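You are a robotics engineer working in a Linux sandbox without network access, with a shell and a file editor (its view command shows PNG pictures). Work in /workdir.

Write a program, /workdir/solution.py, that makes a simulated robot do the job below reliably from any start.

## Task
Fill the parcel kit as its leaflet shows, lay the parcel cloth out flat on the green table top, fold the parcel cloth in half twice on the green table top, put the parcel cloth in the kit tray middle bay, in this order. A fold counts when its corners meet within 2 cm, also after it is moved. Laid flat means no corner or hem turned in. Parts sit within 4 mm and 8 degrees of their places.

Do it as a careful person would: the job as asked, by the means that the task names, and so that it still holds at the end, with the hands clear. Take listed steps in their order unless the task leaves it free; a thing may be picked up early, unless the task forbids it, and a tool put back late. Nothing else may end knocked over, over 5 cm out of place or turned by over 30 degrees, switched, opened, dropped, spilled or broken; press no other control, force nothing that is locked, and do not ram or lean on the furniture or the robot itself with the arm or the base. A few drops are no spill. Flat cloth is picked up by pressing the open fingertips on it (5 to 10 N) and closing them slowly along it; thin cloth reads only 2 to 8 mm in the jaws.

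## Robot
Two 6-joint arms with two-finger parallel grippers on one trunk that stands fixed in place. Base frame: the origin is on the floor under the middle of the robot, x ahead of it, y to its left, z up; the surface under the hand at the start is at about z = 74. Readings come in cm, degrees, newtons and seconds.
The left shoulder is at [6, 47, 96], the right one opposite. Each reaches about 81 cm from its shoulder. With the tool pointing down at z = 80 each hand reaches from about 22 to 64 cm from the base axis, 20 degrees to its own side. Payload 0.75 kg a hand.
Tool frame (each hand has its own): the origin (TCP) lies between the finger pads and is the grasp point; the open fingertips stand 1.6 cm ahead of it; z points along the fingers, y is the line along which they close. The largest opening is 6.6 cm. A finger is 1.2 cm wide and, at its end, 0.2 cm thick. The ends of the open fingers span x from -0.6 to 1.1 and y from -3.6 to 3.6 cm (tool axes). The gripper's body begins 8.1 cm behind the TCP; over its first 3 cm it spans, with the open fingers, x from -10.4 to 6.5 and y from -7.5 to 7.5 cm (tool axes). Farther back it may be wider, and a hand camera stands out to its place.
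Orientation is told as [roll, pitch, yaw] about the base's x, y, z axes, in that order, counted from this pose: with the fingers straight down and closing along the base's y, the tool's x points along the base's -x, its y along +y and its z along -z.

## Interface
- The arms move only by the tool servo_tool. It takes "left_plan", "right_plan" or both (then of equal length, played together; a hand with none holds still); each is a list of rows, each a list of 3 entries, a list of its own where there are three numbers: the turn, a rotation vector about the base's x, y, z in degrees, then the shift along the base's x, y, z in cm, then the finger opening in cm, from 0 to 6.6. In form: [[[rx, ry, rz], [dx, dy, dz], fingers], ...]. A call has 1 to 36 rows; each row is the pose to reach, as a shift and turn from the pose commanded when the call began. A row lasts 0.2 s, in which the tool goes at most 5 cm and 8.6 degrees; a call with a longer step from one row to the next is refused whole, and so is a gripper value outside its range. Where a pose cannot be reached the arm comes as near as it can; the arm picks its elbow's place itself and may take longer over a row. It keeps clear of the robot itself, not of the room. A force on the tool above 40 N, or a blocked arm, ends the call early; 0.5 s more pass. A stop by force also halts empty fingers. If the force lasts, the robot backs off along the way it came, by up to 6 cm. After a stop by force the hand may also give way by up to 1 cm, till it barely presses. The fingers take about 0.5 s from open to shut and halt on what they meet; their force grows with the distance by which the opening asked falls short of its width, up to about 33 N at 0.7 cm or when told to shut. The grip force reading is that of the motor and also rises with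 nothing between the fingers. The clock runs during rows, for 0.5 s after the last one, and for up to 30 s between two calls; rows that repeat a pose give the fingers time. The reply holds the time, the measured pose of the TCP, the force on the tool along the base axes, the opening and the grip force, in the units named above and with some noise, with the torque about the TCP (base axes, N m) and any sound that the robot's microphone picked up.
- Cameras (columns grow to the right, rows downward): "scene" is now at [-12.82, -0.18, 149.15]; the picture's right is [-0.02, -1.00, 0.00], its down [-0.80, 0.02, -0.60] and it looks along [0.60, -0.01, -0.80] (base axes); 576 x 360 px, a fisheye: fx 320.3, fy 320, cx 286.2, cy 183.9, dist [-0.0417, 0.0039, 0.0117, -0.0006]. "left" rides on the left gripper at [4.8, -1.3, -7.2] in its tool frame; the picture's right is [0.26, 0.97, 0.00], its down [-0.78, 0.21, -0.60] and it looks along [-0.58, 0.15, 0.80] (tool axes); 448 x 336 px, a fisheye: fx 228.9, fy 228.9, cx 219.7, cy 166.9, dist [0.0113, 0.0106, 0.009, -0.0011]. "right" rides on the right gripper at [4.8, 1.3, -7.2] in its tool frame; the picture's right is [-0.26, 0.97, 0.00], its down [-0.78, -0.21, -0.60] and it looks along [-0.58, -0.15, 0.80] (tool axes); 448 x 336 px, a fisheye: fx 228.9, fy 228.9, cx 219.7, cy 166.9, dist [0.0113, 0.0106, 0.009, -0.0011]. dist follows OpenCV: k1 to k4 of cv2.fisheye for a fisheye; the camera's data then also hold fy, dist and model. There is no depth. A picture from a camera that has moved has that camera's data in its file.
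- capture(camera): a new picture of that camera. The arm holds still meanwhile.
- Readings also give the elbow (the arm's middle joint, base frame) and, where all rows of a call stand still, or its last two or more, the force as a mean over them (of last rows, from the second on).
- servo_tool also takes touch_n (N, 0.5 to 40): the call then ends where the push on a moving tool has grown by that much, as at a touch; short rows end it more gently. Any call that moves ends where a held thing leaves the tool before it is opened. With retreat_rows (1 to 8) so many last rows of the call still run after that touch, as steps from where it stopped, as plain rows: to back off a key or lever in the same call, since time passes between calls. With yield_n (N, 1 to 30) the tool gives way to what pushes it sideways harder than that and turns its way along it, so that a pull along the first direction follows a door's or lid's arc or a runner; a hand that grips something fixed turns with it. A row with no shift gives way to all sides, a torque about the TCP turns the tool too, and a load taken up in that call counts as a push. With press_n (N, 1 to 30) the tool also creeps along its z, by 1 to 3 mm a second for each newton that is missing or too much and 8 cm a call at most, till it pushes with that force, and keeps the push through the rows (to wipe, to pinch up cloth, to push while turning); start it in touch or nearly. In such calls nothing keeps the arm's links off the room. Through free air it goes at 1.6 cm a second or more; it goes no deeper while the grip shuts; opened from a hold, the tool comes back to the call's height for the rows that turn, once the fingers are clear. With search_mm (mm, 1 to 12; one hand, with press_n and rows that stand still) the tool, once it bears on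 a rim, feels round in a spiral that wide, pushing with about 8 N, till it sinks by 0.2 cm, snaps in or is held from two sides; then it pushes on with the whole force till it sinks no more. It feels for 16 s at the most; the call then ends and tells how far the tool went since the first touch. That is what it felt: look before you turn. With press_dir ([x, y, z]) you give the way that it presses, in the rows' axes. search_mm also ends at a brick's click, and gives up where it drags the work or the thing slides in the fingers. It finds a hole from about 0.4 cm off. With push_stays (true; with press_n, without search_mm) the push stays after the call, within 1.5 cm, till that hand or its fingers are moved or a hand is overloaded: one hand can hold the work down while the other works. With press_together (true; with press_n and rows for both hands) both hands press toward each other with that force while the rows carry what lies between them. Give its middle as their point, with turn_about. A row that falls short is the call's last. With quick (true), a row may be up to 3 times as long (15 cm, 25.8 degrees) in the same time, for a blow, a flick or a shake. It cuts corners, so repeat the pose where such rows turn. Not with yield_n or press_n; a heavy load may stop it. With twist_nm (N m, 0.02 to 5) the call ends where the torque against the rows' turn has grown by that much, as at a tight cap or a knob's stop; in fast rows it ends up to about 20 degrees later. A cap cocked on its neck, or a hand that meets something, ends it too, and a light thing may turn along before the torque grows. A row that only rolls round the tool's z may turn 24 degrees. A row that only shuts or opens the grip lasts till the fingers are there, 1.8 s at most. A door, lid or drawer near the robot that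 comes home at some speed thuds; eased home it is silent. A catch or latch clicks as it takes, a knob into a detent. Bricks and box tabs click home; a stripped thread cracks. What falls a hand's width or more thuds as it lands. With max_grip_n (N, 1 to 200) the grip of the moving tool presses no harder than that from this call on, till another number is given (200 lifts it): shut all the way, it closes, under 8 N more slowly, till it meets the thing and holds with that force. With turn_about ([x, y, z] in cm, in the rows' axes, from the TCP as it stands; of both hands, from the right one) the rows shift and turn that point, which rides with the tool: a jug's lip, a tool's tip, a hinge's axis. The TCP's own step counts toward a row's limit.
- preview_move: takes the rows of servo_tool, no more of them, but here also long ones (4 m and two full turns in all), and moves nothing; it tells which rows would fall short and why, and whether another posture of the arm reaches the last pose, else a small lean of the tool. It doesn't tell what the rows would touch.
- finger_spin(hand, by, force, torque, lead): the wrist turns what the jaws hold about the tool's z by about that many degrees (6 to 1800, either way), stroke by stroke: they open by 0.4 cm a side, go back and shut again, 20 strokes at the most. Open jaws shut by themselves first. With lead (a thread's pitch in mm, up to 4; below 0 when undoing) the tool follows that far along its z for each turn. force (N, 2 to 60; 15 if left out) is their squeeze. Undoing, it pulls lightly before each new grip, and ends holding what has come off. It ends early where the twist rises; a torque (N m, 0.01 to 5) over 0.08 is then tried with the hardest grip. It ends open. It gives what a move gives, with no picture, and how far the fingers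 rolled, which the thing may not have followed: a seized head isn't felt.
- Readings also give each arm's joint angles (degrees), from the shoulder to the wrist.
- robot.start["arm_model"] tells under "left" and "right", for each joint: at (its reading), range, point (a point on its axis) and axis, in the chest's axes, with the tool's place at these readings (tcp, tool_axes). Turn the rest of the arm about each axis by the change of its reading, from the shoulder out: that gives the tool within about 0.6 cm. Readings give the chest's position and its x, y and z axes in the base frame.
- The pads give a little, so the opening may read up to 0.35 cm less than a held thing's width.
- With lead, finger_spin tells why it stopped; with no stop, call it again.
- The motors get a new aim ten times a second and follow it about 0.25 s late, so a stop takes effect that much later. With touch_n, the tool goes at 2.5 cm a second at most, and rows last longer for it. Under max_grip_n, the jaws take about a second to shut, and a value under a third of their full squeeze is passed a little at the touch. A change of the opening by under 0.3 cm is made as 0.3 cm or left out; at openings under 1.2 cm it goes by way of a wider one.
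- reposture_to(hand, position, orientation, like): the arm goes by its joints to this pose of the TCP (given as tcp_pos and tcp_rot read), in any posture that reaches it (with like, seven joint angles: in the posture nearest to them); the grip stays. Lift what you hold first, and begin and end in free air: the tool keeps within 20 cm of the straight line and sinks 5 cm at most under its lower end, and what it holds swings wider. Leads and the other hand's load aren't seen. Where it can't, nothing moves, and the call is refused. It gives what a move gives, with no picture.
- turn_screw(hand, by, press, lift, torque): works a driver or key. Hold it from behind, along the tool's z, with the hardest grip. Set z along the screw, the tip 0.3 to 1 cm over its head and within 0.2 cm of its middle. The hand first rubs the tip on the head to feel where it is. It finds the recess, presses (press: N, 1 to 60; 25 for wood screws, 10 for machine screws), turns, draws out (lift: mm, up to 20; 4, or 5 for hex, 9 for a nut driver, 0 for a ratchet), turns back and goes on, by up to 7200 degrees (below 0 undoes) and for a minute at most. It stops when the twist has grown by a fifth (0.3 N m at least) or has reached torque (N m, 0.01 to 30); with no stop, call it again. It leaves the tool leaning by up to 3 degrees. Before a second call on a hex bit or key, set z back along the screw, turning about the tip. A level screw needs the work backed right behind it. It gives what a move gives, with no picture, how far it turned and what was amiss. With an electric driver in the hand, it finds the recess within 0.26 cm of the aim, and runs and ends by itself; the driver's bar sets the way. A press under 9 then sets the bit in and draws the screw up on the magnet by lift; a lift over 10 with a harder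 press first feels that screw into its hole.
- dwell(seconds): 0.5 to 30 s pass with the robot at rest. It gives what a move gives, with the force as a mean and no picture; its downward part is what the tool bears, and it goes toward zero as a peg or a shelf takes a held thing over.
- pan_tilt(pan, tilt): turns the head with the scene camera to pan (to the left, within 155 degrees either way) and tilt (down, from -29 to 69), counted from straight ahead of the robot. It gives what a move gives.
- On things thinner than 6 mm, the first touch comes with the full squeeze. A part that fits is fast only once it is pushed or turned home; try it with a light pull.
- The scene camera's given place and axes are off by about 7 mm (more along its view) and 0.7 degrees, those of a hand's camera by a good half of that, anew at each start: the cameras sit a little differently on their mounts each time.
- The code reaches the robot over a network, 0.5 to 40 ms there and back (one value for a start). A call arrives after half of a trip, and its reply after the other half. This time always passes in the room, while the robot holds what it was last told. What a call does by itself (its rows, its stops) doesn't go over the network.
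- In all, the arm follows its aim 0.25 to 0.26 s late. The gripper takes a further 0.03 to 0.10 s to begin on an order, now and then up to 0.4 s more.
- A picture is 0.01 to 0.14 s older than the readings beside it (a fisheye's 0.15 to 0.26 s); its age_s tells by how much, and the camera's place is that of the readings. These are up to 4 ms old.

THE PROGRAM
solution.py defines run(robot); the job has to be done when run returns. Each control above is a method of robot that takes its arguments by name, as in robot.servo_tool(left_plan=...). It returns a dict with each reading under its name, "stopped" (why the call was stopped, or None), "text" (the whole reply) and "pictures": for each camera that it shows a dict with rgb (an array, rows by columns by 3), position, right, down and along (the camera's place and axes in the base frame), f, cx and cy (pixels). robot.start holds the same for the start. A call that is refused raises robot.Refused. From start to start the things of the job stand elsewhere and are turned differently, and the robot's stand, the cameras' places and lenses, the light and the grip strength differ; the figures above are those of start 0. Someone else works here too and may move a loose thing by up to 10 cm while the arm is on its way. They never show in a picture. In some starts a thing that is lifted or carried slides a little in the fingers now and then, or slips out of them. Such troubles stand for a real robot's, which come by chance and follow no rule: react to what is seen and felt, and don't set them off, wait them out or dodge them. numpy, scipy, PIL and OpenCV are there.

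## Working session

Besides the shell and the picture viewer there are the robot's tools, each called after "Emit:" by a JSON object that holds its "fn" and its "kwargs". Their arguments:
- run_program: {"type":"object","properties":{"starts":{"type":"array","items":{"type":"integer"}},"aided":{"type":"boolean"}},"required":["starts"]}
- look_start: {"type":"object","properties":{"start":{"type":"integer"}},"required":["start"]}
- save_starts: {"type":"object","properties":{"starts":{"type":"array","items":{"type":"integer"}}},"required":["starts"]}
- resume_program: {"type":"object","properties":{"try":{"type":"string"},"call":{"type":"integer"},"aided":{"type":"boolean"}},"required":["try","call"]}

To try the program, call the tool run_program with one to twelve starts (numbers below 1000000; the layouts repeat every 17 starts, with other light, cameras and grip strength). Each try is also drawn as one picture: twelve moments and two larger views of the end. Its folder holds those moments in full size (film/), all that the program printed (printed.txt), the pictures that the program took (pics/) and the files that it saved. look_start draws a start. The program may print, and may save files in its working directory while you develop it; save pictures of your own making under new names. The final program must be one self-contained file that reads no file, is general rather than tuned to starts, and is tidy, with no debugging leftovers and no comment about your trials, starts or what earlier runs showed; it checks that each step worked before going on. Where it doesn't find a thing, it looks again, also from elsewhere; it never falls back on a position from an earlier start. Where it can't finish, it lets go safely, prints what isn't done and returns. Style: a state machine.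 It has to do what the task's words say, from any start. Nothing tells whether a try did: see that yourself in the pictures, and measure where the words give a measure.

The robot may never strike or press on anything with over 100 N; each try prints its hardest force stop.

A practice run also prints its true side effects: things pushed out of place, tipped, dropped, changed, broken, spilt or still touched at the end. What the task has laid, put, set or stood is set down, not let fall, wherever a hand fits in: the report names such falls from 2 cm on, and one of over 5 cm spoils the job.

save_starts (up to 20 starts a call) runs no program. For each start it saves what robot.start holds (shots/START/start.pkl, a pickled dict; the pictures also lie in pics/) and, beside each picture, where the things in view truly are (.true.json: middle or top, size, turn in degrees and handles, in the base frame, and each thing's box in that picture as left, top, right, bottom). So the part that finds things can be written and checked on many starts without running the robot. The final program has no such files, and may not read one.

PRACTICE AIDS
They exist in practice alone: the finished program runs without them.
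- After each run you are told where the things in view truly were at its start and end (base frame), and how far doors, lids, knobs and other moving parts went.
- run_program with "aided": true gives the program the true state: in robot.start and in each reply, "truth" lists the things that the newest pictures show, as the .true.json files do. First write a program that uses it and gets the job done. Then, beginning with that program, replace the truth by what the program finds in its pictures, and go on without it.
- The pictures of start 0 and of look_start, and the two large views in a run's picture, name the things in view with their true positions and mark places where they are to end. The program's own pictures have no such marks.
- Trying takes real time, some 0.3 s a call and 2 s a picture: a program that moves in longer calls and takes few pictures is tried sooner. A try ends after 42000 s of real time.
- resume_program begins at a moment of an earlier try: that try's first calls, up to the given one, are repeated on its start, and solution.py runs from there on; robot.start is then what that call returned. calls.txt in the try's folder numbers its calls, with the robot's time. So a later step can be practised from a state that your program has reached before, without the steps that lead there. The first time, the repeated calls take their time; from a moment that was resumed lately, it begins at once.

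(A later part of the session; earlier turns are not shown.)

```bash
cd /workdir; wc -l src/*.py; cat dev/e14.py
```

```text
   327 src/a_base.py
   571 src/b_vision.py
    58 src/c_calib.py
   316 src/d_rig.py
   288 src/e_find.py
   160 src/e_outline.py
   575 src/f_kit.py
   382 src/g_cloth.py
   650 src/h_cloth.py
   180 src/z_job.py
  3507 total
# ---- dev: full aided run with variants
import os, time, traceback, json
def bias(job):
    A, B = [], []
    for t in job.finder.parts:
        c = [np.array(u['centre']) for u in dbg.STATE.get('truth') or [] if u['name'] == t.shape.name]
        if t.T is not None and c:
            c = min(c, key=lambda p: norm(p - t.middle))
            if norm(c - t.middle) < 2.5: A.append(c[:2]); B.append(t.middle[:2])
    if len(A) > 3:
        A, B = np.array(A), np.array(B); a, b = A - A.mean(0), B - B.mean(0)
        ang = np.degrees(np.arctan2((a[:, 0] * b[:, 1] - a[:, 1] * b[:, 0]).sum(), (a * b).sum()))
        R = turn(2, ang); dbg.BIAS[0] = pose(np.r_[B.mean(0), 0] - R @ np.r_[A.mean(0), 0], R); log('BIAS', len(A), ang, B.mean(0) - A.mean(0))
def ticket():
    "a number that no other start of this run has drawn"
    d = '/workdir/dev/tickets/' + os.path.basename(os.getcwd())[:3]; os.makedirs(d, exist_ok=True)
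    for k in range(99):
        try: os.close(os.open(f'{d}/{k}', os.O_CREAT | os.O_EXCL)); return k
        except FileExistsError: pass

def variant(k):
    return {'share': (0.4, 0.7, 1.0)[k % 3], 'rise': (1.35, 1.0)[k // 3 % 2]}
def survey(job):
    n = job.survey(); bias(job); return n
CAP = 100
def run(robot):
    job, T0 = Job(robot), time.time()
    V = variant(ticket()); dbg.V.update({'quick': 1, 'keep': 1, 'go on': 1, 'trace': 1, 'veto': 0} | V); log('XP VARIANT', V)
    def wrap_state(name, f):
        def g(job):
            late = (time.time() - T0) / 60 - CAP
            if late > 0 and name not in ('finish', 'check', 'stow', 'square') or name in ('spread', 'turn over') and late > -12 or name in ('pull', 'pat', 'wipe') and late > -3:
                log('TIME UP'); dbg.status('end'); return 'done'
            try:
                n = f(job); log('did', name, 'min', (time.time() - T0) / 60)
                return n
            except Retry:
                if name == 'check': log('XP failed', traceback.format_exc()[-200:]); return 'finish'
                raise
            except Exception as e:
                log('EXCEPTION', traceback.format_exc()); raise Retry('EXCEPTION ' + repr(e)[:80])
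        return g
    Job.STATES = {k: wrap_state(k, f) for k, f in (Job.STATES | {'survey': survey}).items()}
    Job.PATIENCE = {'kit': 14, 'cloth': 46}; job.run(); log('REAL MIN', (time.time() - T0) / 60, 'cpu', time.process_time())
```

```bash
cd /workdir; cat src/h_cloth.py
```

```text
# ---------------------------------------------------------------- laying out, folding and stowing the cloth

class Cloth:
    """Spreads the cloth by its corners, folds it twice, and lays it in the tray.

    It is folded from far to near, then from right to left, so its four corners end at the near left.
    """

    SIZES = ((SHORT, LONG), (LONG, SHORT / 2), (LONG / 2, SHORT / 2))
    BLUNT = 0.9
    DUTIES = ("the cloth is not laid flat", "its first fold is not made", "its second fold is not made",
              "it is not in the middle bay")

    def __init__(self, rig, finder):
        self.rig, self.finder = rig, finder
        self.hands = Hands(rig, finder.cloth)
        self.outline = self.expected = self.tail = self.pinched = self.closed = None
        self.spans, self.remedies, self.areas, self.cures = [], [], [], []
        self.rounds = self.diagonal = self.folds = self.slides = self.stage = 0
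        self.face = 1

    @property
    def board(self):
        """Where the leaflet begins, behind the place for the cloth."""
        return apply(self.finder.leaflet.T, [[0, -LEAFLET.WIDTH / 2, 0], [0, 8, 0]])[:, 0].min()

    @property
    def wall(self):
        """Where the tray begins, to the right of the place for the cloth."""
        return apply(self.finder.tray.T, TRAY.pieces()[0])[:, 1].max()

    @property
    def place(self):
        """Where the middle of the flat cloth is to lie."""
        front = self.finder.front
        near = np.clip(front + 0.45 * (self.board - front - SHORT), front + 0.4, max(23, front + 3))
        return on_table((near + SHORT / 2, max(9.3, self.wall + 26)))

    # ------------------------------------------------------------ looking

    def picture(self, arm=None):
        view = self.rig.picture(arm)
        for thing in (self.finder.leaflet, self.finder.tray):
            for piece in thing.shape.pieces():
                view.hide(apply(thing.T, piece), 2)
        dbg.view(self, view)  # DBG
        return view

    def seen(self, *views):
        return Outline(views, self.finder.front, right=min(-48, self.finder.tray.T[1, 3] - 14))

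    def expect(self, middle, one, other):
        """Notes a rectangle as the place where the cloth should now be."""
        shares = mesh(*[np.linspace(-0.54, 0.54, 7)] * 2)
        points = (middle + shares[np.abs(shares).max(1) > 0.5] @ (one, other))[:, :2]
        self.expected = np.maximum(points, (self.finder.front + 0.8, -np.inf))

    def look(self):
        """Looks at the cloth from both sides, and again wherever its border was hidden."""
        rig, finder = self.rig, self.finder
        points, self.expected = self.expected, None
        for arm in rig.arms:
            arm.grip = OPEN
        if points is None:
            rig.park(*rig.arms)
            finder.overview()
            points = self.seen(self.picture()).rim[::10]
        middle, views = points.mean(0), []
        wanted = {arm: points[np.sign(arm.shoulder[1]) * (points - middle)[:, 1] > -3] for arm in rig.arms}
        for distance in (36, 30, 38):
            goals = {arm: rig.viewpoint(arm, on_table((own.min(0) + own.max(0)) / 2), distance,
                                        pitches=(-15, -30, -45, 0), points=on_table(own)) for arm, own in wanted.items()}
            goals = {arm: T for arm, T in goals.items() if T is not None}
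            crowded = len(goals) == 2 and apart(*(arm.balls(T, OPEN) for arm, T in goals.items())) < 4
            for group in [{arm: T} for arm, T in goals.items()] if crowded else [goals]:
                rig.go_all(({rig.other(arm): rig.other(arm).park for arm in group} if crowded else {}) | group)
                views += [self.picture(arm) for arm in group]
            scene = self.picture()
            self.outline = self.seen(scene, *views)
            hidden = self.outline.rim[~self.outline.sure]
            if len(hidden) < 12:
                break
            hidden = hidden[norm(hidden - hidden[len(hidden) // 2]) < 15]
            wanted = {min(rig.arms, key=lambda arm: norm(arm.shoulder[:2] - hidden.mean(0))): hidden}
        finder.cloth.shape, finder.cloth.T = Heap(self.outline.chart, self.outline.mask), np.eye(4)
        dbg.outline(self, [scene] + views)  # DBG

    def approach(self, grabs, poses):
        """Brings the hands over their pinches, makes sure that the cloth still lies as it did, and gives their views."""
        self.hands.hover({arm: shifted(T, -grabs[arm].draw) for arm, T in poses.items()},
                         {arm: grab.opening for arm, grab in grabs.items()})
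        views = {arm: self.picture(arm) for arm in grabs}
        inner = on_table(self.outline.chart.xy[cv2.erode(np.uint8(self.outline.mask), np.ones((7, 7))) > 0], 0.15)
        gone = Outline.STEP ** 2 * max((view.sees(inner) & (sample(view.covered(), view.pixel(inner)) < 0.2)).sum()
                                       for view in views.values())
        log('gone', gone)  # DBG
        if gone > 15:
            raise Retry("the cloth has been moved")
        return views

    def locate(self, ear, reach, views):
        """Moves an ear's tip to where the first view that shows them has its outermost edges meet, if that is within reach."""
        for view in views:
            try:
                now = Outline([view], self.finder.front, ear.tip)
            except Retry:
                continue
            rim = (on_table(now.rim) - ear.tip) @ ear.axes.T
            near = rim[now.sure & (norm(rim - rim[rim.sum(1).argmin()]) < 4.5)]
            if len(near) > 20 and np.ptp(near, axis=0).min() > 1.5:
                tip = np.percentile(near, 10, axis=0)
                log('locate', view.arm and view.arm.name, ear.tip[:2], tip, len(near), norm(near - tip).min(), (ear.tip + tip @ ear.axes)[:2])  # DBG
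                if norm(tip) < reach and norm(near - tip).min() < 1.8:
                    ear.tip = ear.tip + tip @ ear.axes
                    return tip @ ear.axes
        log('locate: not found', ear.tip[:2])  # DBG
        return np.zeros(3)

    def inspect(self):
        """Tells the step that the cloth is ready for."""
        self.look()
        leeway, late = np.clip((len(self.remedies) - np.array((4, 12))) / 8, 0, 1)
        margins = ((1.3, 1.3 + 0.7 * leeway, 1.2 + 0.4 * leeway, self.BLUNT + 0.6 * late), (2.4, 3.5, 2.5), (2.8, 3.5, 2.5))
        fault = self.outline.fault(self.SIZES[self.folds], *margins[self.folds])
        fault = dbg.verdict(self, fault)  # DBG
        if not fault:
            self.stage = self.folds + 1
            return ("fold", "fold over", "stow")[self.folds]
        print(f"the cloth is not {'folded well' if self.folds else 'flat'} yet: {fault}")
        self.folds = self.slides = self.stage = 0
        self.remedies.append(self.remedy())
        return self.remedies[-1]

    def remedy(self):
        """The next step towards a flat cloth: its diagonals are pulled for as long as that gains something.

        A corner that stays turned in is patted out, or else brought to the top side and wiped out.
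        """
        self.areas.append(self.outline.area / LONG / SHORT)
        if not self.remedies:
            return "draw out"
        pulls = len(list(itertools.takewhile(lambda step: step == "pull", self.remedies[::-1])))
        if self.outline.fault(self.SIZES[0], 2, 3, 2.7) or not self.curls():
            self.cures = []
        elif not self.cures and pulls >= 3 + self.face:
            self.cures = ["pat" if self.face > 0 else "wipe", "turn over", "wipe", "wipe"]
        if self.cures:
            return self.cures.pop(0)
        gaining = pulls < 4 or pulls < 7 and self.areas[-1] > max(self.areas[-4:-2], default=0) + 0.02
        log('frame', self.outline.frame(), self.areas[-1])  # DBG
        return "pull" if gaining and self.areas[-1] > 0.45 and self.outline.frame()[0] < 10 else "spread"

    # ------------------------------------------------------------ spreading

    def draw_out(self):
        """Drags the heap's near lobes apart and towards the robot, which bares the corners that lie in them."""
        hands, points = self.hands, self.outline.chart.xy[self.outline.mask]
        for kind, near, aside in itertools.product((Grab, Touch), (max(29, self.finder.front + 9), 34), (0, -4)):
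            ends = on_table((near, max(5 + aside, self.wall + 24))) + np.outer((1, -1), 17 * Y)
            grabs = {}
            for arm, outward, end in zip(self.rig.arms, (150, -127), ends):
                reach = points @ turn(2, outward)[:2, 0]
                start = on_table(points[reach > reach.max() - 3].mean(0))
                way = start + np.array([(0, 0, 0), (0.15, 0.35, 0), (0.35, 0.7, 0), (0.65, 0.92, 0), (1, 1, 0)]) * (end - start)
                grabs[arm] = kind.skid(way, heading(way - arm.shoulder) + 90, 1.8, 30)
            cost, plan = hands.plan(grabs)
            log('draw way', [g.point[:2] for g in grabs.values()], ends[:, :2].tolist(), cost)  # DBG
            if plan:
                self.approach(grabs, plan[0])
                hands.drag(plan, 7)
                self.expect(ends.mean(0) + 11 * X, 28 * X, 38 * Y)
                return "inspect"
        return "spread"

    def taut(self, indices, scores, middle, axes, inset):
        """The ways of two fingertips that stand so far inside opposite corners, and draw them to their places."""
        outline, starts, ends = self.outline, [], []
        for k in (self.diagonal, self.diagonal + 2):
            back = inset + 1.2 * (scores[k] < 0.2)
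            starts.append(outline.foothold(indices[k] + (-1) ** k * int(back / outline.STEP), inset))
            back = np.sqrt(max(norm(starts[-1][:2] - outline.rim[indices[k]]) ** 2 - inset ** 2, inset ** 2))
            ends.append(middle + (((-1, -1), (1, -1), (1, 1), (-1, 1))[k]
                                  * (np.array((LONG, SHORT)) * 0.518 - (back, inset))) @ axes)
        shares, (first, last) = np.linspace(0, 1, 4), ((a - b) / 2 for a, b in (starts, ends))
        halves = (turn(2, shares * wrap(heading(last) - heading(first))) @ unit(first)
                  * np.linspace(norm(first), norm(last), 4)[:, None])
        middles = np.linspace(np.mean(starts, 0), np.mean(ends, 0), 4)
        return sorted((middles + halves, middles - halves), key=lambda way: -way[:, 1].sum())

    def pull(self):
        """Presses the fingertips on two opposite corners, and draws the diagonal between them taut."""
        hands, (_, indices, scores) = self.hands, self.outline.frame()
        tips = on_table(self.outline.rim[indices])
        yaw = heading((-1, 1, 1, -1) @ tips)
        axes = turn(2, yaw + np.clip(wrap(90 - yaw, 180), -40, 40)).T[:2]
        self.diagonal = {"draw out": 0, "pull": 1 - self.diagonal}.get(self.remedies[-2], norm(tips[:2] - tips[2:]).argmin())
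        for inset, aside in itertools.product((1.6, 2.6, 3.6), (0, -2.5, 2.5)):
            ways = self.taut(indices, scores, self.place + aside * Y, axes, inset)
            grabs = {arm: Touch.skid(way, np.full(4, heading(way.mean(0) - arm.shoulder) + 90), 0, 15)
                     for arm, way in zip(self.rig.arms, ways)}
            cost, plan = hands.plan(grabs)
            log('pull way', self.diagonal, inset, aside, [way[[0, -1], :2].tolist() for way in ways], cost, plan and [list(plan[k].values()) for k in (0, -1)])  # DBG
            if plan:
                self.approach(grabs, plan[0])
                hands.drag(plan, 6)
                dbg.status('pulled')  # DBG
                self.tail = None
                self.expect(self.place + aside * Y, LONG * axes[0], SHORT * axes[1])
                return "inspect"
        self.remedies.append("spread")
        return "spread"

    def curls(self):
        """The blunt corners of the nearly flat cloth: where each tip belongs, the way inward, and how much is missing."""
        quad = self.outline.quad()
        return [curl for curl in zip(quad, bisectors(quad), self.outline.chamfers(quad)) if curl[2] > self.BLUNT]

    def nearest(self, point):
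        return sorted(self.rig.arms, key=lambda arm: norm(arm.shoulder - point))

    def pat(self):
        """Pats each blunt corner down from the inside outward, which uncurls its tip."""
        hands, quad = self.hands, self.outline.quad()
        for tip, inward, missing in self.curls():
            for kind, arm in itertools.product((Grab, Touch), self.nearest(tip)):
                grab = kind.skid(tip + np.outer((missing + 3.2, missing - 0.3), inward), np.full(2, heading(inward)), 0, 30)
                cost, plan = hands.plan({arm: grab})
                log('pat way', arm.name, kind.__name__, tip[:2], missing, cost, plan and [p[arm] for p in plan])  # DBG
                if plan:
                    self.approach({arm: grab}, plan[0])
                    dbg.status('before pat')  # DBG
                    hands.pat(arm, plan[0][arm], shifted(plan[0][arm], -3.5 * inward), 5)
                    dbg.status('patted')  # DBG
                    break
        self.expect(quad.mean(0), quad[1] - quad[0], quad[3] - quad[0])
        return "inspect"

    def wipe(self):
        """Wipes each blunt corner outward along its diagonal, which rolls out a dog-ear."""
        hands, quad = self.hands, self.outline.quad()
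        for tip, inward, missing in self.curls():
            for off, arm in itertools.product((0, 20, -20, 40, -40), self.nearest(tip)):
                along, pin = turn(2, off) @ inward, 2 * missing + 1.2
                shoves = [Shove(Ear(tip + depth * inward + PLY * Z, along, np.cross(along, Z)), (-OPEN, 0), OPEN, -0.12)
                          for depth in [pin] + [6.0] * int(pin > 6)]
                cost, plan = hands.plan({arm: shoves[0]})
                log('wipe way', arm.name, off, tip[:2], missing, cost, plan and plan[0][arm])  # DBG
                if plan:
                    self.approach({arm: shoves[0]}, plan[0])
                    dbg.quick(self, 'before wipe', arm)  # DBG
                    hands.wipe(arm, shoves)
                    dbg.quick(self, 'ear wiped', arm)  # DBG
                    break
        self.expect(quad.mean(0), quad[1] - quad[0], quad[3] - quad[0])
        return "inspect"

    def pairs(self):
        """Pairs of corners, the most promising first: those that look most like the ends of a long hem."""
        found, last = [], np.array(self.spans[-2:])
        short = 0.25 if self.spans and last[-1] < 32.5 else 1.0 if len(last) == 2 and (abs(last - 36) < 4).all() else 0.6
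        for a, b in itertools.combinations(self.outline.corners()[:7], 2):
            share, angle = self.outline.between(a.point, b.point), abs(wrap(a.inward - b.inward))
            adjacent, long = expit(28 * (0.39 - share)), expit(60 * share - 0.06 * angle - 10)
            value = 0.1 + adjacent * (long + short * (1 - long))
            for corner in (a, b):
                value *= np.interp(corner.score, (0, 0.1, 0.2, 0.4, 0.55), (0.3, 0.45, 0.7, 1.1, 1.25))
                if self.tail is not None and (corner.point - self.outline.middle) @ self.tail > 4:
< truncated lines 268-391 >
...     if plan:
                log('fetch', arm.name, grab.point, grab.stops[-1])  # DBG
                self.approach({arm: grab}, plan[0])
                hands.take({arm: grab}, plan[0])
                self.finder.cloth.T = self.tail = None
                hands.carry(plan[1:], 2.5)
                hands.release([arm])
                return "inspect"
        raise Retry("no hand reaches the cloth")

    def put_down(self):
        """After a mishap: lowers what the hands still hold onto the middle of the table, and frees them."""
        rig, hands = self.rig, self.hands
        arms, self.expected = hands.holding, None
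        for arm in rig.arms:
            if arm not in arms:
                rig.fingers({arm: max(arm.width, 3.0)})
                rig.rise(arm)
        if len(arms) == 1:
            rig.park(rig.other(arms[0]))
        tips = np.array([apply(arm.tcp, PAD) for arm in arms])
        if arms and (tips[:, 2].max() > TABLE + 4 or tips[:, 1].max() < self.wall):
            middle, height = tips.mean(0), tips[:, 2].max() - TABLE
            offsets = (tips - middle) * (1, 1, 0)
            offsets *= 15 / max(15, norm(offsets[0]))
            lifts = [on_table(middle, 36), on_table((38, 2), 36)] * int(middle[1] < self.wall + 5)
            for x, y in ((29, 6), (33, 9), (27, 0), (36, 3)):
                way = np.array((lifts or [on_table((42, y), min(height, 36))])
                               + [on_table((x + 7, y), min(height, 36) / 2 + 1), on_table((x, y), 1)])
                plan = hands.onward({arm: way + offset for arm, offset in zip(arms, offsets)})
                if plan:
                    hands.carry(plan)
                    break
            self.tail = None
        if arms:
            hands.release(arms)

    # ------------------------------------------------------------ folding

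    def crease_grabs(self, ends, way, lift):
        """The grabs that lift the cloth by the crease between its ends, and take the crease's middle along a way."""
        ends = ends + self.face * np.outer((0.3, -0.35), np.cross(unit(ends[0] - ends[1]), Z))
        across, grabs = unit(ends[0] - ends[1]), {}
        swivel, half = wrap(90 - heading(across)), norm(ends[0] - ends[1]) / 2 - 2.6
        for arm, sense in zip(self.rig.arms, (1, -1)):
            grab = grabs[arm] = Grab(ends.mean(0) + sense * half * across, heading(across) + 90, 4.5)
            middle = ends.mean(0) + lift * Z
            grab.stops = np.vstack([middle + sense * half * across, (middle + way[0]) / 2 + sense * half * turn(2, swivel / 2) @ across,
                                    way + sense * half * Y])
            grab.spins, grab.force = swivel * np.r_[0, 0.5, np.ones(len(way))], 6.5
        return grabs

    def fold(self):
        """Pinches the cloth at both ends of the crease, lifts it so that it hangs double, and lays it down trailing."""
        hands, quad, hang = self.hands, self.outline.quad(), SHORT / 2 - 2.2
        middles = (quad + np.roll(quad, -1, 0)) / 2
        ends = max((middles[::2], middles[1::2]), key=lambda ends: norm(ends[0] - ends[1]))
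        for x, y in itertools.product((0, 1.5, -1.5), (13.5, 11.5)):
            tips = on_table((max(29.5, self.finder.front + 6.5) + x, y))
            grabs = self.crease_grabs(ends[np.argsort(-ends[:, 1])], grazing(tips, hang, tips[0] - 20.5), hang + 5.5)
            cost, plan = hands.plan(grabs)
            log('fold way', ends[:, :2].round(1).tolist(), tips[:2], cost)  # DBG
            if plan:
                break
        else:
            print("the hands do not reach the crease")
            self.remedies.append("pull" if self.remedies[-2:] != ["pull"] * 2 else "spread")
            return self.remedies[-1]
        self.approach(grabs, plan[0])
        dbg.status('before fold')  # DBG
        hands.take(grabs, plan[0])
        dbg.quick(self, 'f-taken')  # DBG
        self.finder.cloth.T = self.tail = None
        hands.carry(plan[1:4], 2.0)
        self.rig.call("dwell", seconds=0.5)
        dbg.quick(self, 'f-hanging')  # DBG
        hands.carry(plan[4:6], 1.5)
        dbg.quick(self, 'f-grazed')  # DBG
        hands.carry(plan[6:], 1.5)
        dbg.quick(self, 'f-landed')  # DBG
        hands.loosen(grabs, 3.0, 0.1 * Z, 2.5 * (X + Z))
        dbg.quick(self, 'f-released')  # DBG
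        self.expect(tips + SHORT / 4 * X, SHORT / 2 * X, LONG * Y)
        self.folds = 1
        return "inspect"

    def fold_over(self):
        """Lifts the strip's right end with both hands, draws its left end near, and turns the one over onto the other."""
        rig, hands, quad = self.rig, self.hands, self.outline.quad()
        start, end = (row[np.argsort(row[:, 0])] for row in np.split(quad[np.argsort(quad[:, 1])], 2))
        along = unit(end[1] - start[1])
        across = np.cross(along, Z)
        ears = {rig.left: Ear(start[0], along, across), rig.right: Ear(start[1], along, -across)}
        grabs = {rig.left: Shove(ears[rig.left], (-0.6, 2.2), 4.4, 2 * PLY, (0.29, OPEN)),
                 rig.right: Shove(ears[rig.right], (-0.6, 1.4), 4.4, 2 * PLY)}
        arc = np.array([(-22.5, 22), (-18.5, 19), (-9, 13), (-3, 5.5), (0, 1.5)]) @ (along, Z)
        for y in max(5, self.wall + 24.5) + np.array([0, 1.5, -1.5]):
            move = (y - start[0, 1] - 3.8) * along
            way = np.vstack([3 * along + 6 * Z, move + arc])
            for grab in grabs.values():
                grab.stops, grab.spins = grab.point + grab.draw + way, np.zeros(len(way))
            cost, plan = hands.plan(grabs)
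            log('fold over way', start[:, :2].round(1).tolist(), y, cost, plan and list(plan[0].values()))  # DBG
            if plan:
                break
        else:
            print("the hands do not reach the end of the folded cloth")
            self.folds = 0
            return "spread"
        views = self.approach(grabs, plan[0])
        poses = {arm: shifted(T, self.locate(ears[arm], 2.5, [views[arm]])) for arm, T in plan[0].items()}
        dbg.quick(self, 'before')  # DBG
        hands.take(grabs, poses)
        dbg.quick(self, 'taken', rig.left)  # DBG
        self.finder.cloth.T = None
        pads = {arm: on_table(apply(arm.tcp, PAD)) for arm in grabs}
        tail = Ear(start[0] + move + 6 * along, -along, across)
        length = np.clip((pads[rig.left] - ears[rig.left].tip) @ along, 3.2, 3.9)

        def onto_tail(stops):
            shift = tail.tip - ears[rig.left].tip + 0.15 * across - 2 * length * along
            return hands.onward({arm: pad + shift + stops for arm, pad in pads.items()})

        hands.carry(hands.onward({arm: pad + way[:2] for arm, pad in pads.items()}) or plan[1:3], 2.2)
        self.locate(tail, 7, (self.picture(arm) for arm in (None, rig.left)))
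        dbg.quick(self, 'drawn', None, tail.tip); log('ear', length, pads[rig.left] - ears[rig.left].tip)  # DBG
        hands.carry(onto_tail(arc[1:-1] + 0.1 * along) or plan[3:-1], 2.2)
        self.locate(tail, 4, [self.picture(rig.left)])
        dbg.quick(self, 'aim', None, tail.tip)  # DBG
        hands.carry(onto_tail(np.outer((3, 1.5), Z)) or plan[-1:], 1.0)
        self.expect(tail.tip - LONG / 4 * along + SHORT / 4 * across, LONG / 2 * along, SHORT / 2 * across)
        self.folds, self.closed = 2, -along
        hands.loosen(grabs, 2.4, 1.2 * along, along + 3 * Z)
        dbg.quick(self, 'folded', rig.left)  # DBG
        rig.slide(rig.right, shifted(rig.right.tcp, 4 * Z - 14 * Y))
        hands.wipe(rig.left, [Shove(Ear(tail.tip + 4 * PLY * Z, -along, across), (-0.35, margin), OPEN, -0.23)
                              for margin in (norm(start[1] - start[0]) - 1.9, 1.9)])
        dbg.quick(self, 'wiped')  # DBG
        return "inspect"

    # ------------------------------------------------------------ stowing

    def packet(self):
        """The packet's corners, the middle of its closed edge, and the direction in which that edge faces."""
        quad = self.outline.quad()
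        middles = (quad + np.roll(quad, -1, 0)) / 2
        k = (unit(middles - quad.mean(0)) @ self.closed).argmax()
        self.closed = unit(middles[k] - middles[k - 2])
        return quad, middles[k], self.closed

    def bay(self):
        """The middle of the tray on the table, and the direction along its bays towards the robot."""
        T = self.finder.tray.T
        return on_table(pos(T)), -np.sign(T[0, 0]) * T[:3, 0]

    def lane(self, quad, goal, swivel):
        """The places of the packet's middle, and its turns, on a smooth way to the goal between tray and leaflet."""
        tray, leaflet, middle = self.finder.tray, self.finder.leaflet, quad.mean(0)
        rim = np.vstack(np.linspace(quad, np.roll(quad, 1, 0), 9)) - middle
        gate = (apply(tray.T, TRAY.half) + apply(leaflet.T, -LEAFLET.WIDTH / 2 * Y)) / 2
        marks = np.array([middle, *[gate, on_table((goal[0], self.wall))] * int(middle[1] > self.wall), goal])
        arcs = np.r_[0, np.cumsum(norm(np.diff(marks[:, :2], axis=0)))]
        shares = np.linspace(0, 1, 3 + 2 * int(arcs[-1] / 8))
        way = np.array([*(np.interp(shares * arcs[-1], arcs, marks[:, k]) for k in (0, 1)), swivel * shares]).T

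        def misfit(inner):
            way[1:-1] = inner.reshape(-1, 3)
            swept, steps = apply(pose(on_table(way, 1), turn(2, way[:, 2])), rim), np.diff(way, axis=0) * (1, 1, 0.2)
            gaps = np.minimum(box_distance(apply(inv(tray.T), swept)[..., :2], TRAY.half[:2]), leaflet.distance(swept))
            return np.r_[0.4 * steps.ravel(), np.diff(steps, axis=0).ravel(), np.maximum(3.5 - gaps, 0).ravel()]

        misfit(least_squares(misfit, way[1:-1].flatten(), max_nfev=30).x)
        gap = 3.5 - misfit(way[1:-1].copy())[6 * len(way) - 9:].max()  # DBG
        dbg.V['gap'] = gap  # DBG
        return on_table(way[::2]), way[::2, 2]

    def slide(self):
        """Slides the packet round the tray to behind its far wall, turning its closed edge towards the middle bay."""
        hands, arm = self.hands, self.rig.right
        (quad, edge, closed), (centre, inward) = self.packet(), self.bay()
        middle, swivel = quad.mean(0), wrap(heading(inward) - heading(closed))
        goal = centre - (16.4 + norm(edge - middle)) * inward
        way, spins = self.lane(quad, goal, swivel)
        grab = Grab.skid(way + turn(2, spins) @ (2.2 * np.cross(Z, closed)), heading(closed) + 90 + spins, 6.0)
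        cost, plan = hands.plan({arm: grab})
        log('slide way', middle[:2], swivel, 'gap', dbg.V['gap'], np.c_[way[:, :2], spins].round(0).tolist(), cost)  # DBG
        if not plan:
            raise Retry("the right hand cannot slide the packet")
        self.approach({arm: grab}, plan[0])
        dbg.quick(self, 'before slide')  # DBG
        hands.drag(plan, 7)
        dbg.quick(self, 'slid')  # DBG
        self.closed, self.slides = inward, self.slides + 1
        self.expect(goal, LONG / 2 * inward, SHORT / 2 * np.cross(Z, inward))
        return "inspect"

    def stow(self):
        """Pinches the packet's closed edge, and tows it over the far wall into the middle bay."""
        rig, hands, finder, arm = self.rig, self.hands, self.finder, self.rig.right
        finder.follow(finder.tray, rig.picture())
        (quad, edge, closed), (centre, inward) = self.packet(), self.bay()
        side, swivel = np.cross(Z, inward), wrap(heading(inward) - heading(closed))
        beyond, aside = (centre - edge) @ inward, (quad.mean(0) - centre) @ side
        log('packet', beyond, aside, swivel)  # DBG
        if abs(beyond - 17.4) > 2.2 + self.slides / 4 or max(abs(aside), abs(swivel) / 7) > 1 + self.slides / 2:
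            return "slide"
        grab = Shove(Ear(edge, -closed, np.cross(Z, closed)), (-0.9, 0), 5.0, 4 * PLY)
        way = np.array([(-16, 7), (-12, 9.3), (-6.5, 10.5), (-1, 9.5), (2.3, 6.6), (5, 4), (7.05, 1.8)]) @ (inward, Z)
        way += dbg.V.get('share', 0) * (np.array([(-16.75, 12), (-12.75, 16), (-6.25, 16.5), (-1.75, 12.5), (2.25, 8.5), (5.75, 4), (7.55, 1.6)]) @ (inward, Z) - way)  # DBG
        grab.rise = dbg.V.get('rise', 1.35)  # DBG
        grab.stops = np.vstack([grab.point + grab.draw + 1.5 * inward + 6 * Z, centre + way])
        grab.spins = swivel * np.r_[0, np.ones(len(way))]
        cost, plan = hands.plan({arm: grab})
        log('stow way', edge[:2], cost, plan and [plan[0][arm], plan[-1][arm]])  # DBG
        if not plan:
            raise Retry("the right hand cannot tow the packet into the tray")
        self.approach({arm: grab}, plan[0])
        dbg.quick(self, 's-before')  # DBG
        hands.take({arm: grab}, plan[0])
        dbg.quick(self, 's-taken', arm)  # DBG
        finder.cloth.T = None
        for k in range(2, 7):  # DBG
            hands.carry(plan[1:3] if k == 2 else plan[k:k + 1], 1.5); (dbg.scene if k in (3, 4, 5) else dbg.quick)(self, 's-%d' % k)  # DBG
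        plan = plan[6:]  # DBG
        hands.carry(plan[1:], 1.5)
        dbg.quick(self, 's-landed', arm)  # DBG
        hands.loosen([arm], 3.0, 1.2 * inward + 0.3 * Z, 3.5 * Z)
        dbg.quick(self, 's-opened')  # DBG
        return "square"

    def square(self):
        """Nudges the packet's hems against the bay's far wall."""
        hands, arm, (centre, inward) = self.hands, self.rig.right, self.bay()
        way = np.linspace((-4.6, 3), (-8.6, 3), 6) @ (inward, np.cross(inward, Z))
        grab = Grab.skid(centre + (3 + TRAY.FLOOR + 4 * PLY) * Z + way, np.full(len(way), heading(inward)), 1.5, 15)
        plan = hands.onward({arm: [grab, *grab.stops]})
        log('jog', plan and [p[arm] for p in plan], 'far wall', centre - 12.3 * inward)  # DBG
        if plan:
            self.rig.glide({arm: [shifted(plan[0][arm], 3.5 * Z)]}, 1.5, openings={arm: grab.opening})
            hands.drag(plan, 6)
            dbg.quick(self, 'b-jogged', arm)  # DBG
        return "check"

    def check(self):
        """Looks whether the packet lies in the middle bay, inside its walls."""
        rig, tray = self.rig, self.finder.tray
        floor = apply(tray.T, mesh(np.linspace(-7, 7, 15), np.linspace(-5, 5, 11), [TRAY.FLOOR + 1]))
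        walls = apply(tray.T, TRAY.lines[np.abs(TRAY.lines[:, 1]) < 10, :3])
        rig.right.grip = OPEN
        goal = rig.viewpoint(rig.right, pos(tray.T), 28, pitches=(-30, -15, -45, 0), points=walls)
        if goal is not None:
            rig.go(rig.right, goal)
        view = rig.picture(rig.right)
        filled, covered = ((sample(view.share("cloth", "white", "tinted"), view.pixel(points)) > 0.5)[view.sees(points)]
                           for points in (floor, walls))
        log('check', filled.sum(), len(filled), covered.sum(), len(covered)); dbg.view(self, view, 'check'); dbg.quick(self, 'stowed')  # DBG
        if filled.sum() < 0.4 * len(filled) + 1:
            raise Retry("the packet is not in the middle bay")
        self.stage = len(self.DUTIES)
        return "finish"
```

```bash
cd /workdir; sed -n 262,395p src/h_cloth.py
```

```text
            share, angle = self.outline.between(a.point, b.point), abs(wrap(a.inward - b.inward))
            adjacent, long = expit(28 * (0.39 - share)), expit(60 * share - 0.06 * angle - 10)
            value = 0.1 + adjacent * (long + short * (1 - long))
            for corner in (a, b):
                value *= np.interp(corner.score, (0, 0.1, 0.2, 0.4, 0.55), (0.3, 0.45, 0.7, 1.1, 1.25))
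                if self.tail is not None and (corner.point - self.outline.middle) @ self.tail > 4:
                    value *= 1.25
            if self.tail is not None and last[-1] >= 40:
                value *= 1 if sum(norm(self.pinched - corner.point).min() < 8 for corner in (a, b)) == 1 else 0.1
            if 17 < norm(b.point - a.point) < LONG + 2.5:
                found.append((value, a, b))
        return sorted(found, key=lambda entry: -entry[0])

    @staticmethod
    def corner_grab(corner):
        return Grab(corner.point + 2.3 * turn(2, corner.inward)[:, 0], corner.inward + 90, 4.4,
                    slack=30 if corner.score > 0.2 else 45)

    def lift_plan(self, corners, face):
        """The grabs that bring two corners up side by side, and to which side the cloth will trail from them.

        With face -1 that is the other side, so the cloth turns over and the corners come to lie on it as dog-ears.
        """
        left, right = self.rig.arms
        grabs = {arm: self.corner_grab(corner) for arm, corner in corners.items()}
        line, middle = grabs[left].point - grabs[right].point, (grabs[left].point + grabs[right].point) / 2
        body = sum(c.score * turn(2, c.inward)[:, 0] for c in corners.values()) + 0.02 * (self.outline.middle - middle)
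        sense, swivel = face * np.sign(np.cross(body, line)[2]), wrap(90 - heading(line))
        shares = np.array([0, 0.33, 0.66, 1])
        centres = middle + shares[:, None] * (on_table((36, 6)) - middle) + (7 + 25 * shares[:, None]) * Z
        for arm, side in ((left, 1), (right, -1)):
            spin = wrap(90 - 90 * sense * face - 45 * side * sense - corners[arm].inward - swivel)
            spin = np.clip(spin, *np.array((-1, 1)) * (50 if face > 0 else 100))
            grabs[arm].stops = [*(centres + side * 0.46 * turn(2, shares * swivel) @ line),
                                on_table((35 - 12 * sense, 9 + 18 * side), 1)]
            grabs[arm].spins = np.r_[shares, 1] * (swivel + spin)
        return grabs, sense

    def choose(self, face):
        """The best pair of corners that the hands can take: grabs, plan and side; None if there is none."""
        left, right = self.rig.arms
        pairs, ease, options = self.pairs(), {}, []
        least = 0.18 if norm(self.outline.middle - on_table((36, 5))) > 13 else 0
        for value, a, b in pairs:
            for corners in ({left: a, right: b}, {left: b, right: a}):
                for key in corners.items():
                    if key not in ease:
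                        ease[key] = self.hands.ease(key[0], self.corner_grab(key[1]))
                if unit(corners[left].point - corners[right].point)[1] > -0.45 and value > least * pairs[0][0]:
                    options.append((sum(ease[key] for key in corners.items()) / 6 - np.log(value), corners))
        for cost, corners in sorted(options, key=lambda entry: entry[0])[:6]:
            if np.isfinite(cost):
                grabs, sense = self.lift_plan(corners, face)
                effort, plan = self.hands.plan(grabs)
                log('pair', cost, effort, sense, [(a.name, c.point[:2], c.inward, c.score) for a, c in corners.items()])  # DBG
                if plan:
                    return grabs, plan, sense
        return None

    def hang(self, tips):
        """How far the cloth hangs down between the hands."""
        view, drops = self.picture(), np.arange(45, 15, -0.5)
        points = np.linspace(*tips, 15)[:, None] - drops[:, None] * Z
        covered = (sample(view.covered(), view.pixel(points)) * view.sees(points)).mean(0) > 0.25
        log('hang', drops[covered.argmax()], covered.any())  # DBG
        return np.clip(drops[covered.argmax()] - 1 if covered.any() else SHORT - 3, 24, LONG - 3)

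    def spread(self, face=1):
        """Lifts two corners, stretches the cloth between them and lays it down trailing; with face -1, turned over."""
        hands = self.hands
        self.rounds += 1
        choice = self.choose(face)
        if not choice or self.rounds % 8 == 0:
            return "fetch"
        grabs, plan, sense = choice
        self.approach(grabs, plan[0])
        hands.take(grabs, plan[0])
        self.finder.cloth.T = None
        hands.carry(plan[1:-1], 2.5)
        self.lay_out(hands.stretch(plan[-2]), sense)
        self.face *= face
        return "inspect"

    def lay_out(self, span, sense):
        """Lays down the cloth that hangs between the hands, trailing from them along x with this sense."""
        rig, hands, front = self.rig, self.hands, self.finder.front
        sides = dict(zip(rig.arms, (Y, -Y)))
        length = SHORT - 3 if span < 40 else 23.0
        if span <= 32.5:
            hands.carry(hands.onward({arm: [on_table((35, 4), 44) + span / 2 * side] for arm, side in sides.items()}), 2.5)
            length = self.hang([apply(arm.tcp, PAD) for arm in rig.arms])
        depth = min(length + 3, SHORT)
        least = front + (1.3 if front < 20 else 2.5)
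        near = np.clip(self.board - SHORT - 4.4, least, max(23, least)) + (SHORT - depth) / 2
        drag = np.clip(self.board - 0.5 - near - depth if sense > 0 else near - 17.8, 2.0, 5)
        for smoothing, back, aside in itertools.product((True, False), (0, 1.5, 3.5), (0, -2.5, 3)):
            middle = on_table((near + depth / 2, max(9.3 if span > 32.5 else 6, self.wall + 8 + span / 2) + aside))
            end = middle - sense * (depth / 2 - 3 - back) * X
            way = trailing(end, sense * X, length, drag, length + 3 - depth)
            way = way if smoothing else np.vstack([way, end + 0.8 * Z])
            landings = {arm: Grab(end + span / 2 * side, upright_yaw(arm.tcp) + 90, 4.6, slack=30)
                        for arm, side in sides.items() if smoothing}
            plan = hands.onward({arm: [*(way + span / 2 * side), *([landings[arm]] if smoothing else [])]
                                 for arm, side in sides.items()})
            if plan:
                break
        log('lay', span, sense, near, length, smoothing, back, aside, plan and list(plan[-1].values()))  # DBG
        if landings:
            hands.lay(landings, plan)
        else:
            hands.carry(plan)
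            hands.release(rig.arms)
        self.tail, self.pinched = sense * X, end + np.outer((0.5, -0.5), span * Y)
        self.spans.append(span)
        self.expect(middle, X * depth, Y * max(span + 6, 34))

    def fetch(self):
        """Brings the cloth within reach of both hands, or shakes it up, by taking it with one."""
        hands, options = self.hands, []
        middle, shake = self.outline.middle, self.rounds % 8 == 0
        for corner, arm in itertools.product(self.outline.corners()[:7], self.rig.arms):
            grab = self.corner_grab(corner)
            lead = unit(on_table((36, 3)) - middle)
            end = on_table((36, 3), 1) + 9 * lead
            grab.stops = [grab.point + 6 * Z, *([on_table((33, 3 - 8 * arm.sign), 44)] * shake), end + 6 * Z, end]
            grab.spins = np.zeros(len(grab.stops))
            options.append((hands.ease(arm, grab) / 3 - 3 * unit(corner.point - middle) @ lead - corner.score, arm, grab))
        for _, arm, grab in sorted(options, key=lambda entry: entry[0])[:6]:
            plan = hands.plan({arm: grab})[1]
            if plan:
                log('fetch', arm.name, grab.point, grab.stops[-1])  # DBG
                self.approach({arm: grab}, plan[0])
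                hands.take({arm: grab}, plan[0])
                self.finder.cloth.T = self.tail = None
```

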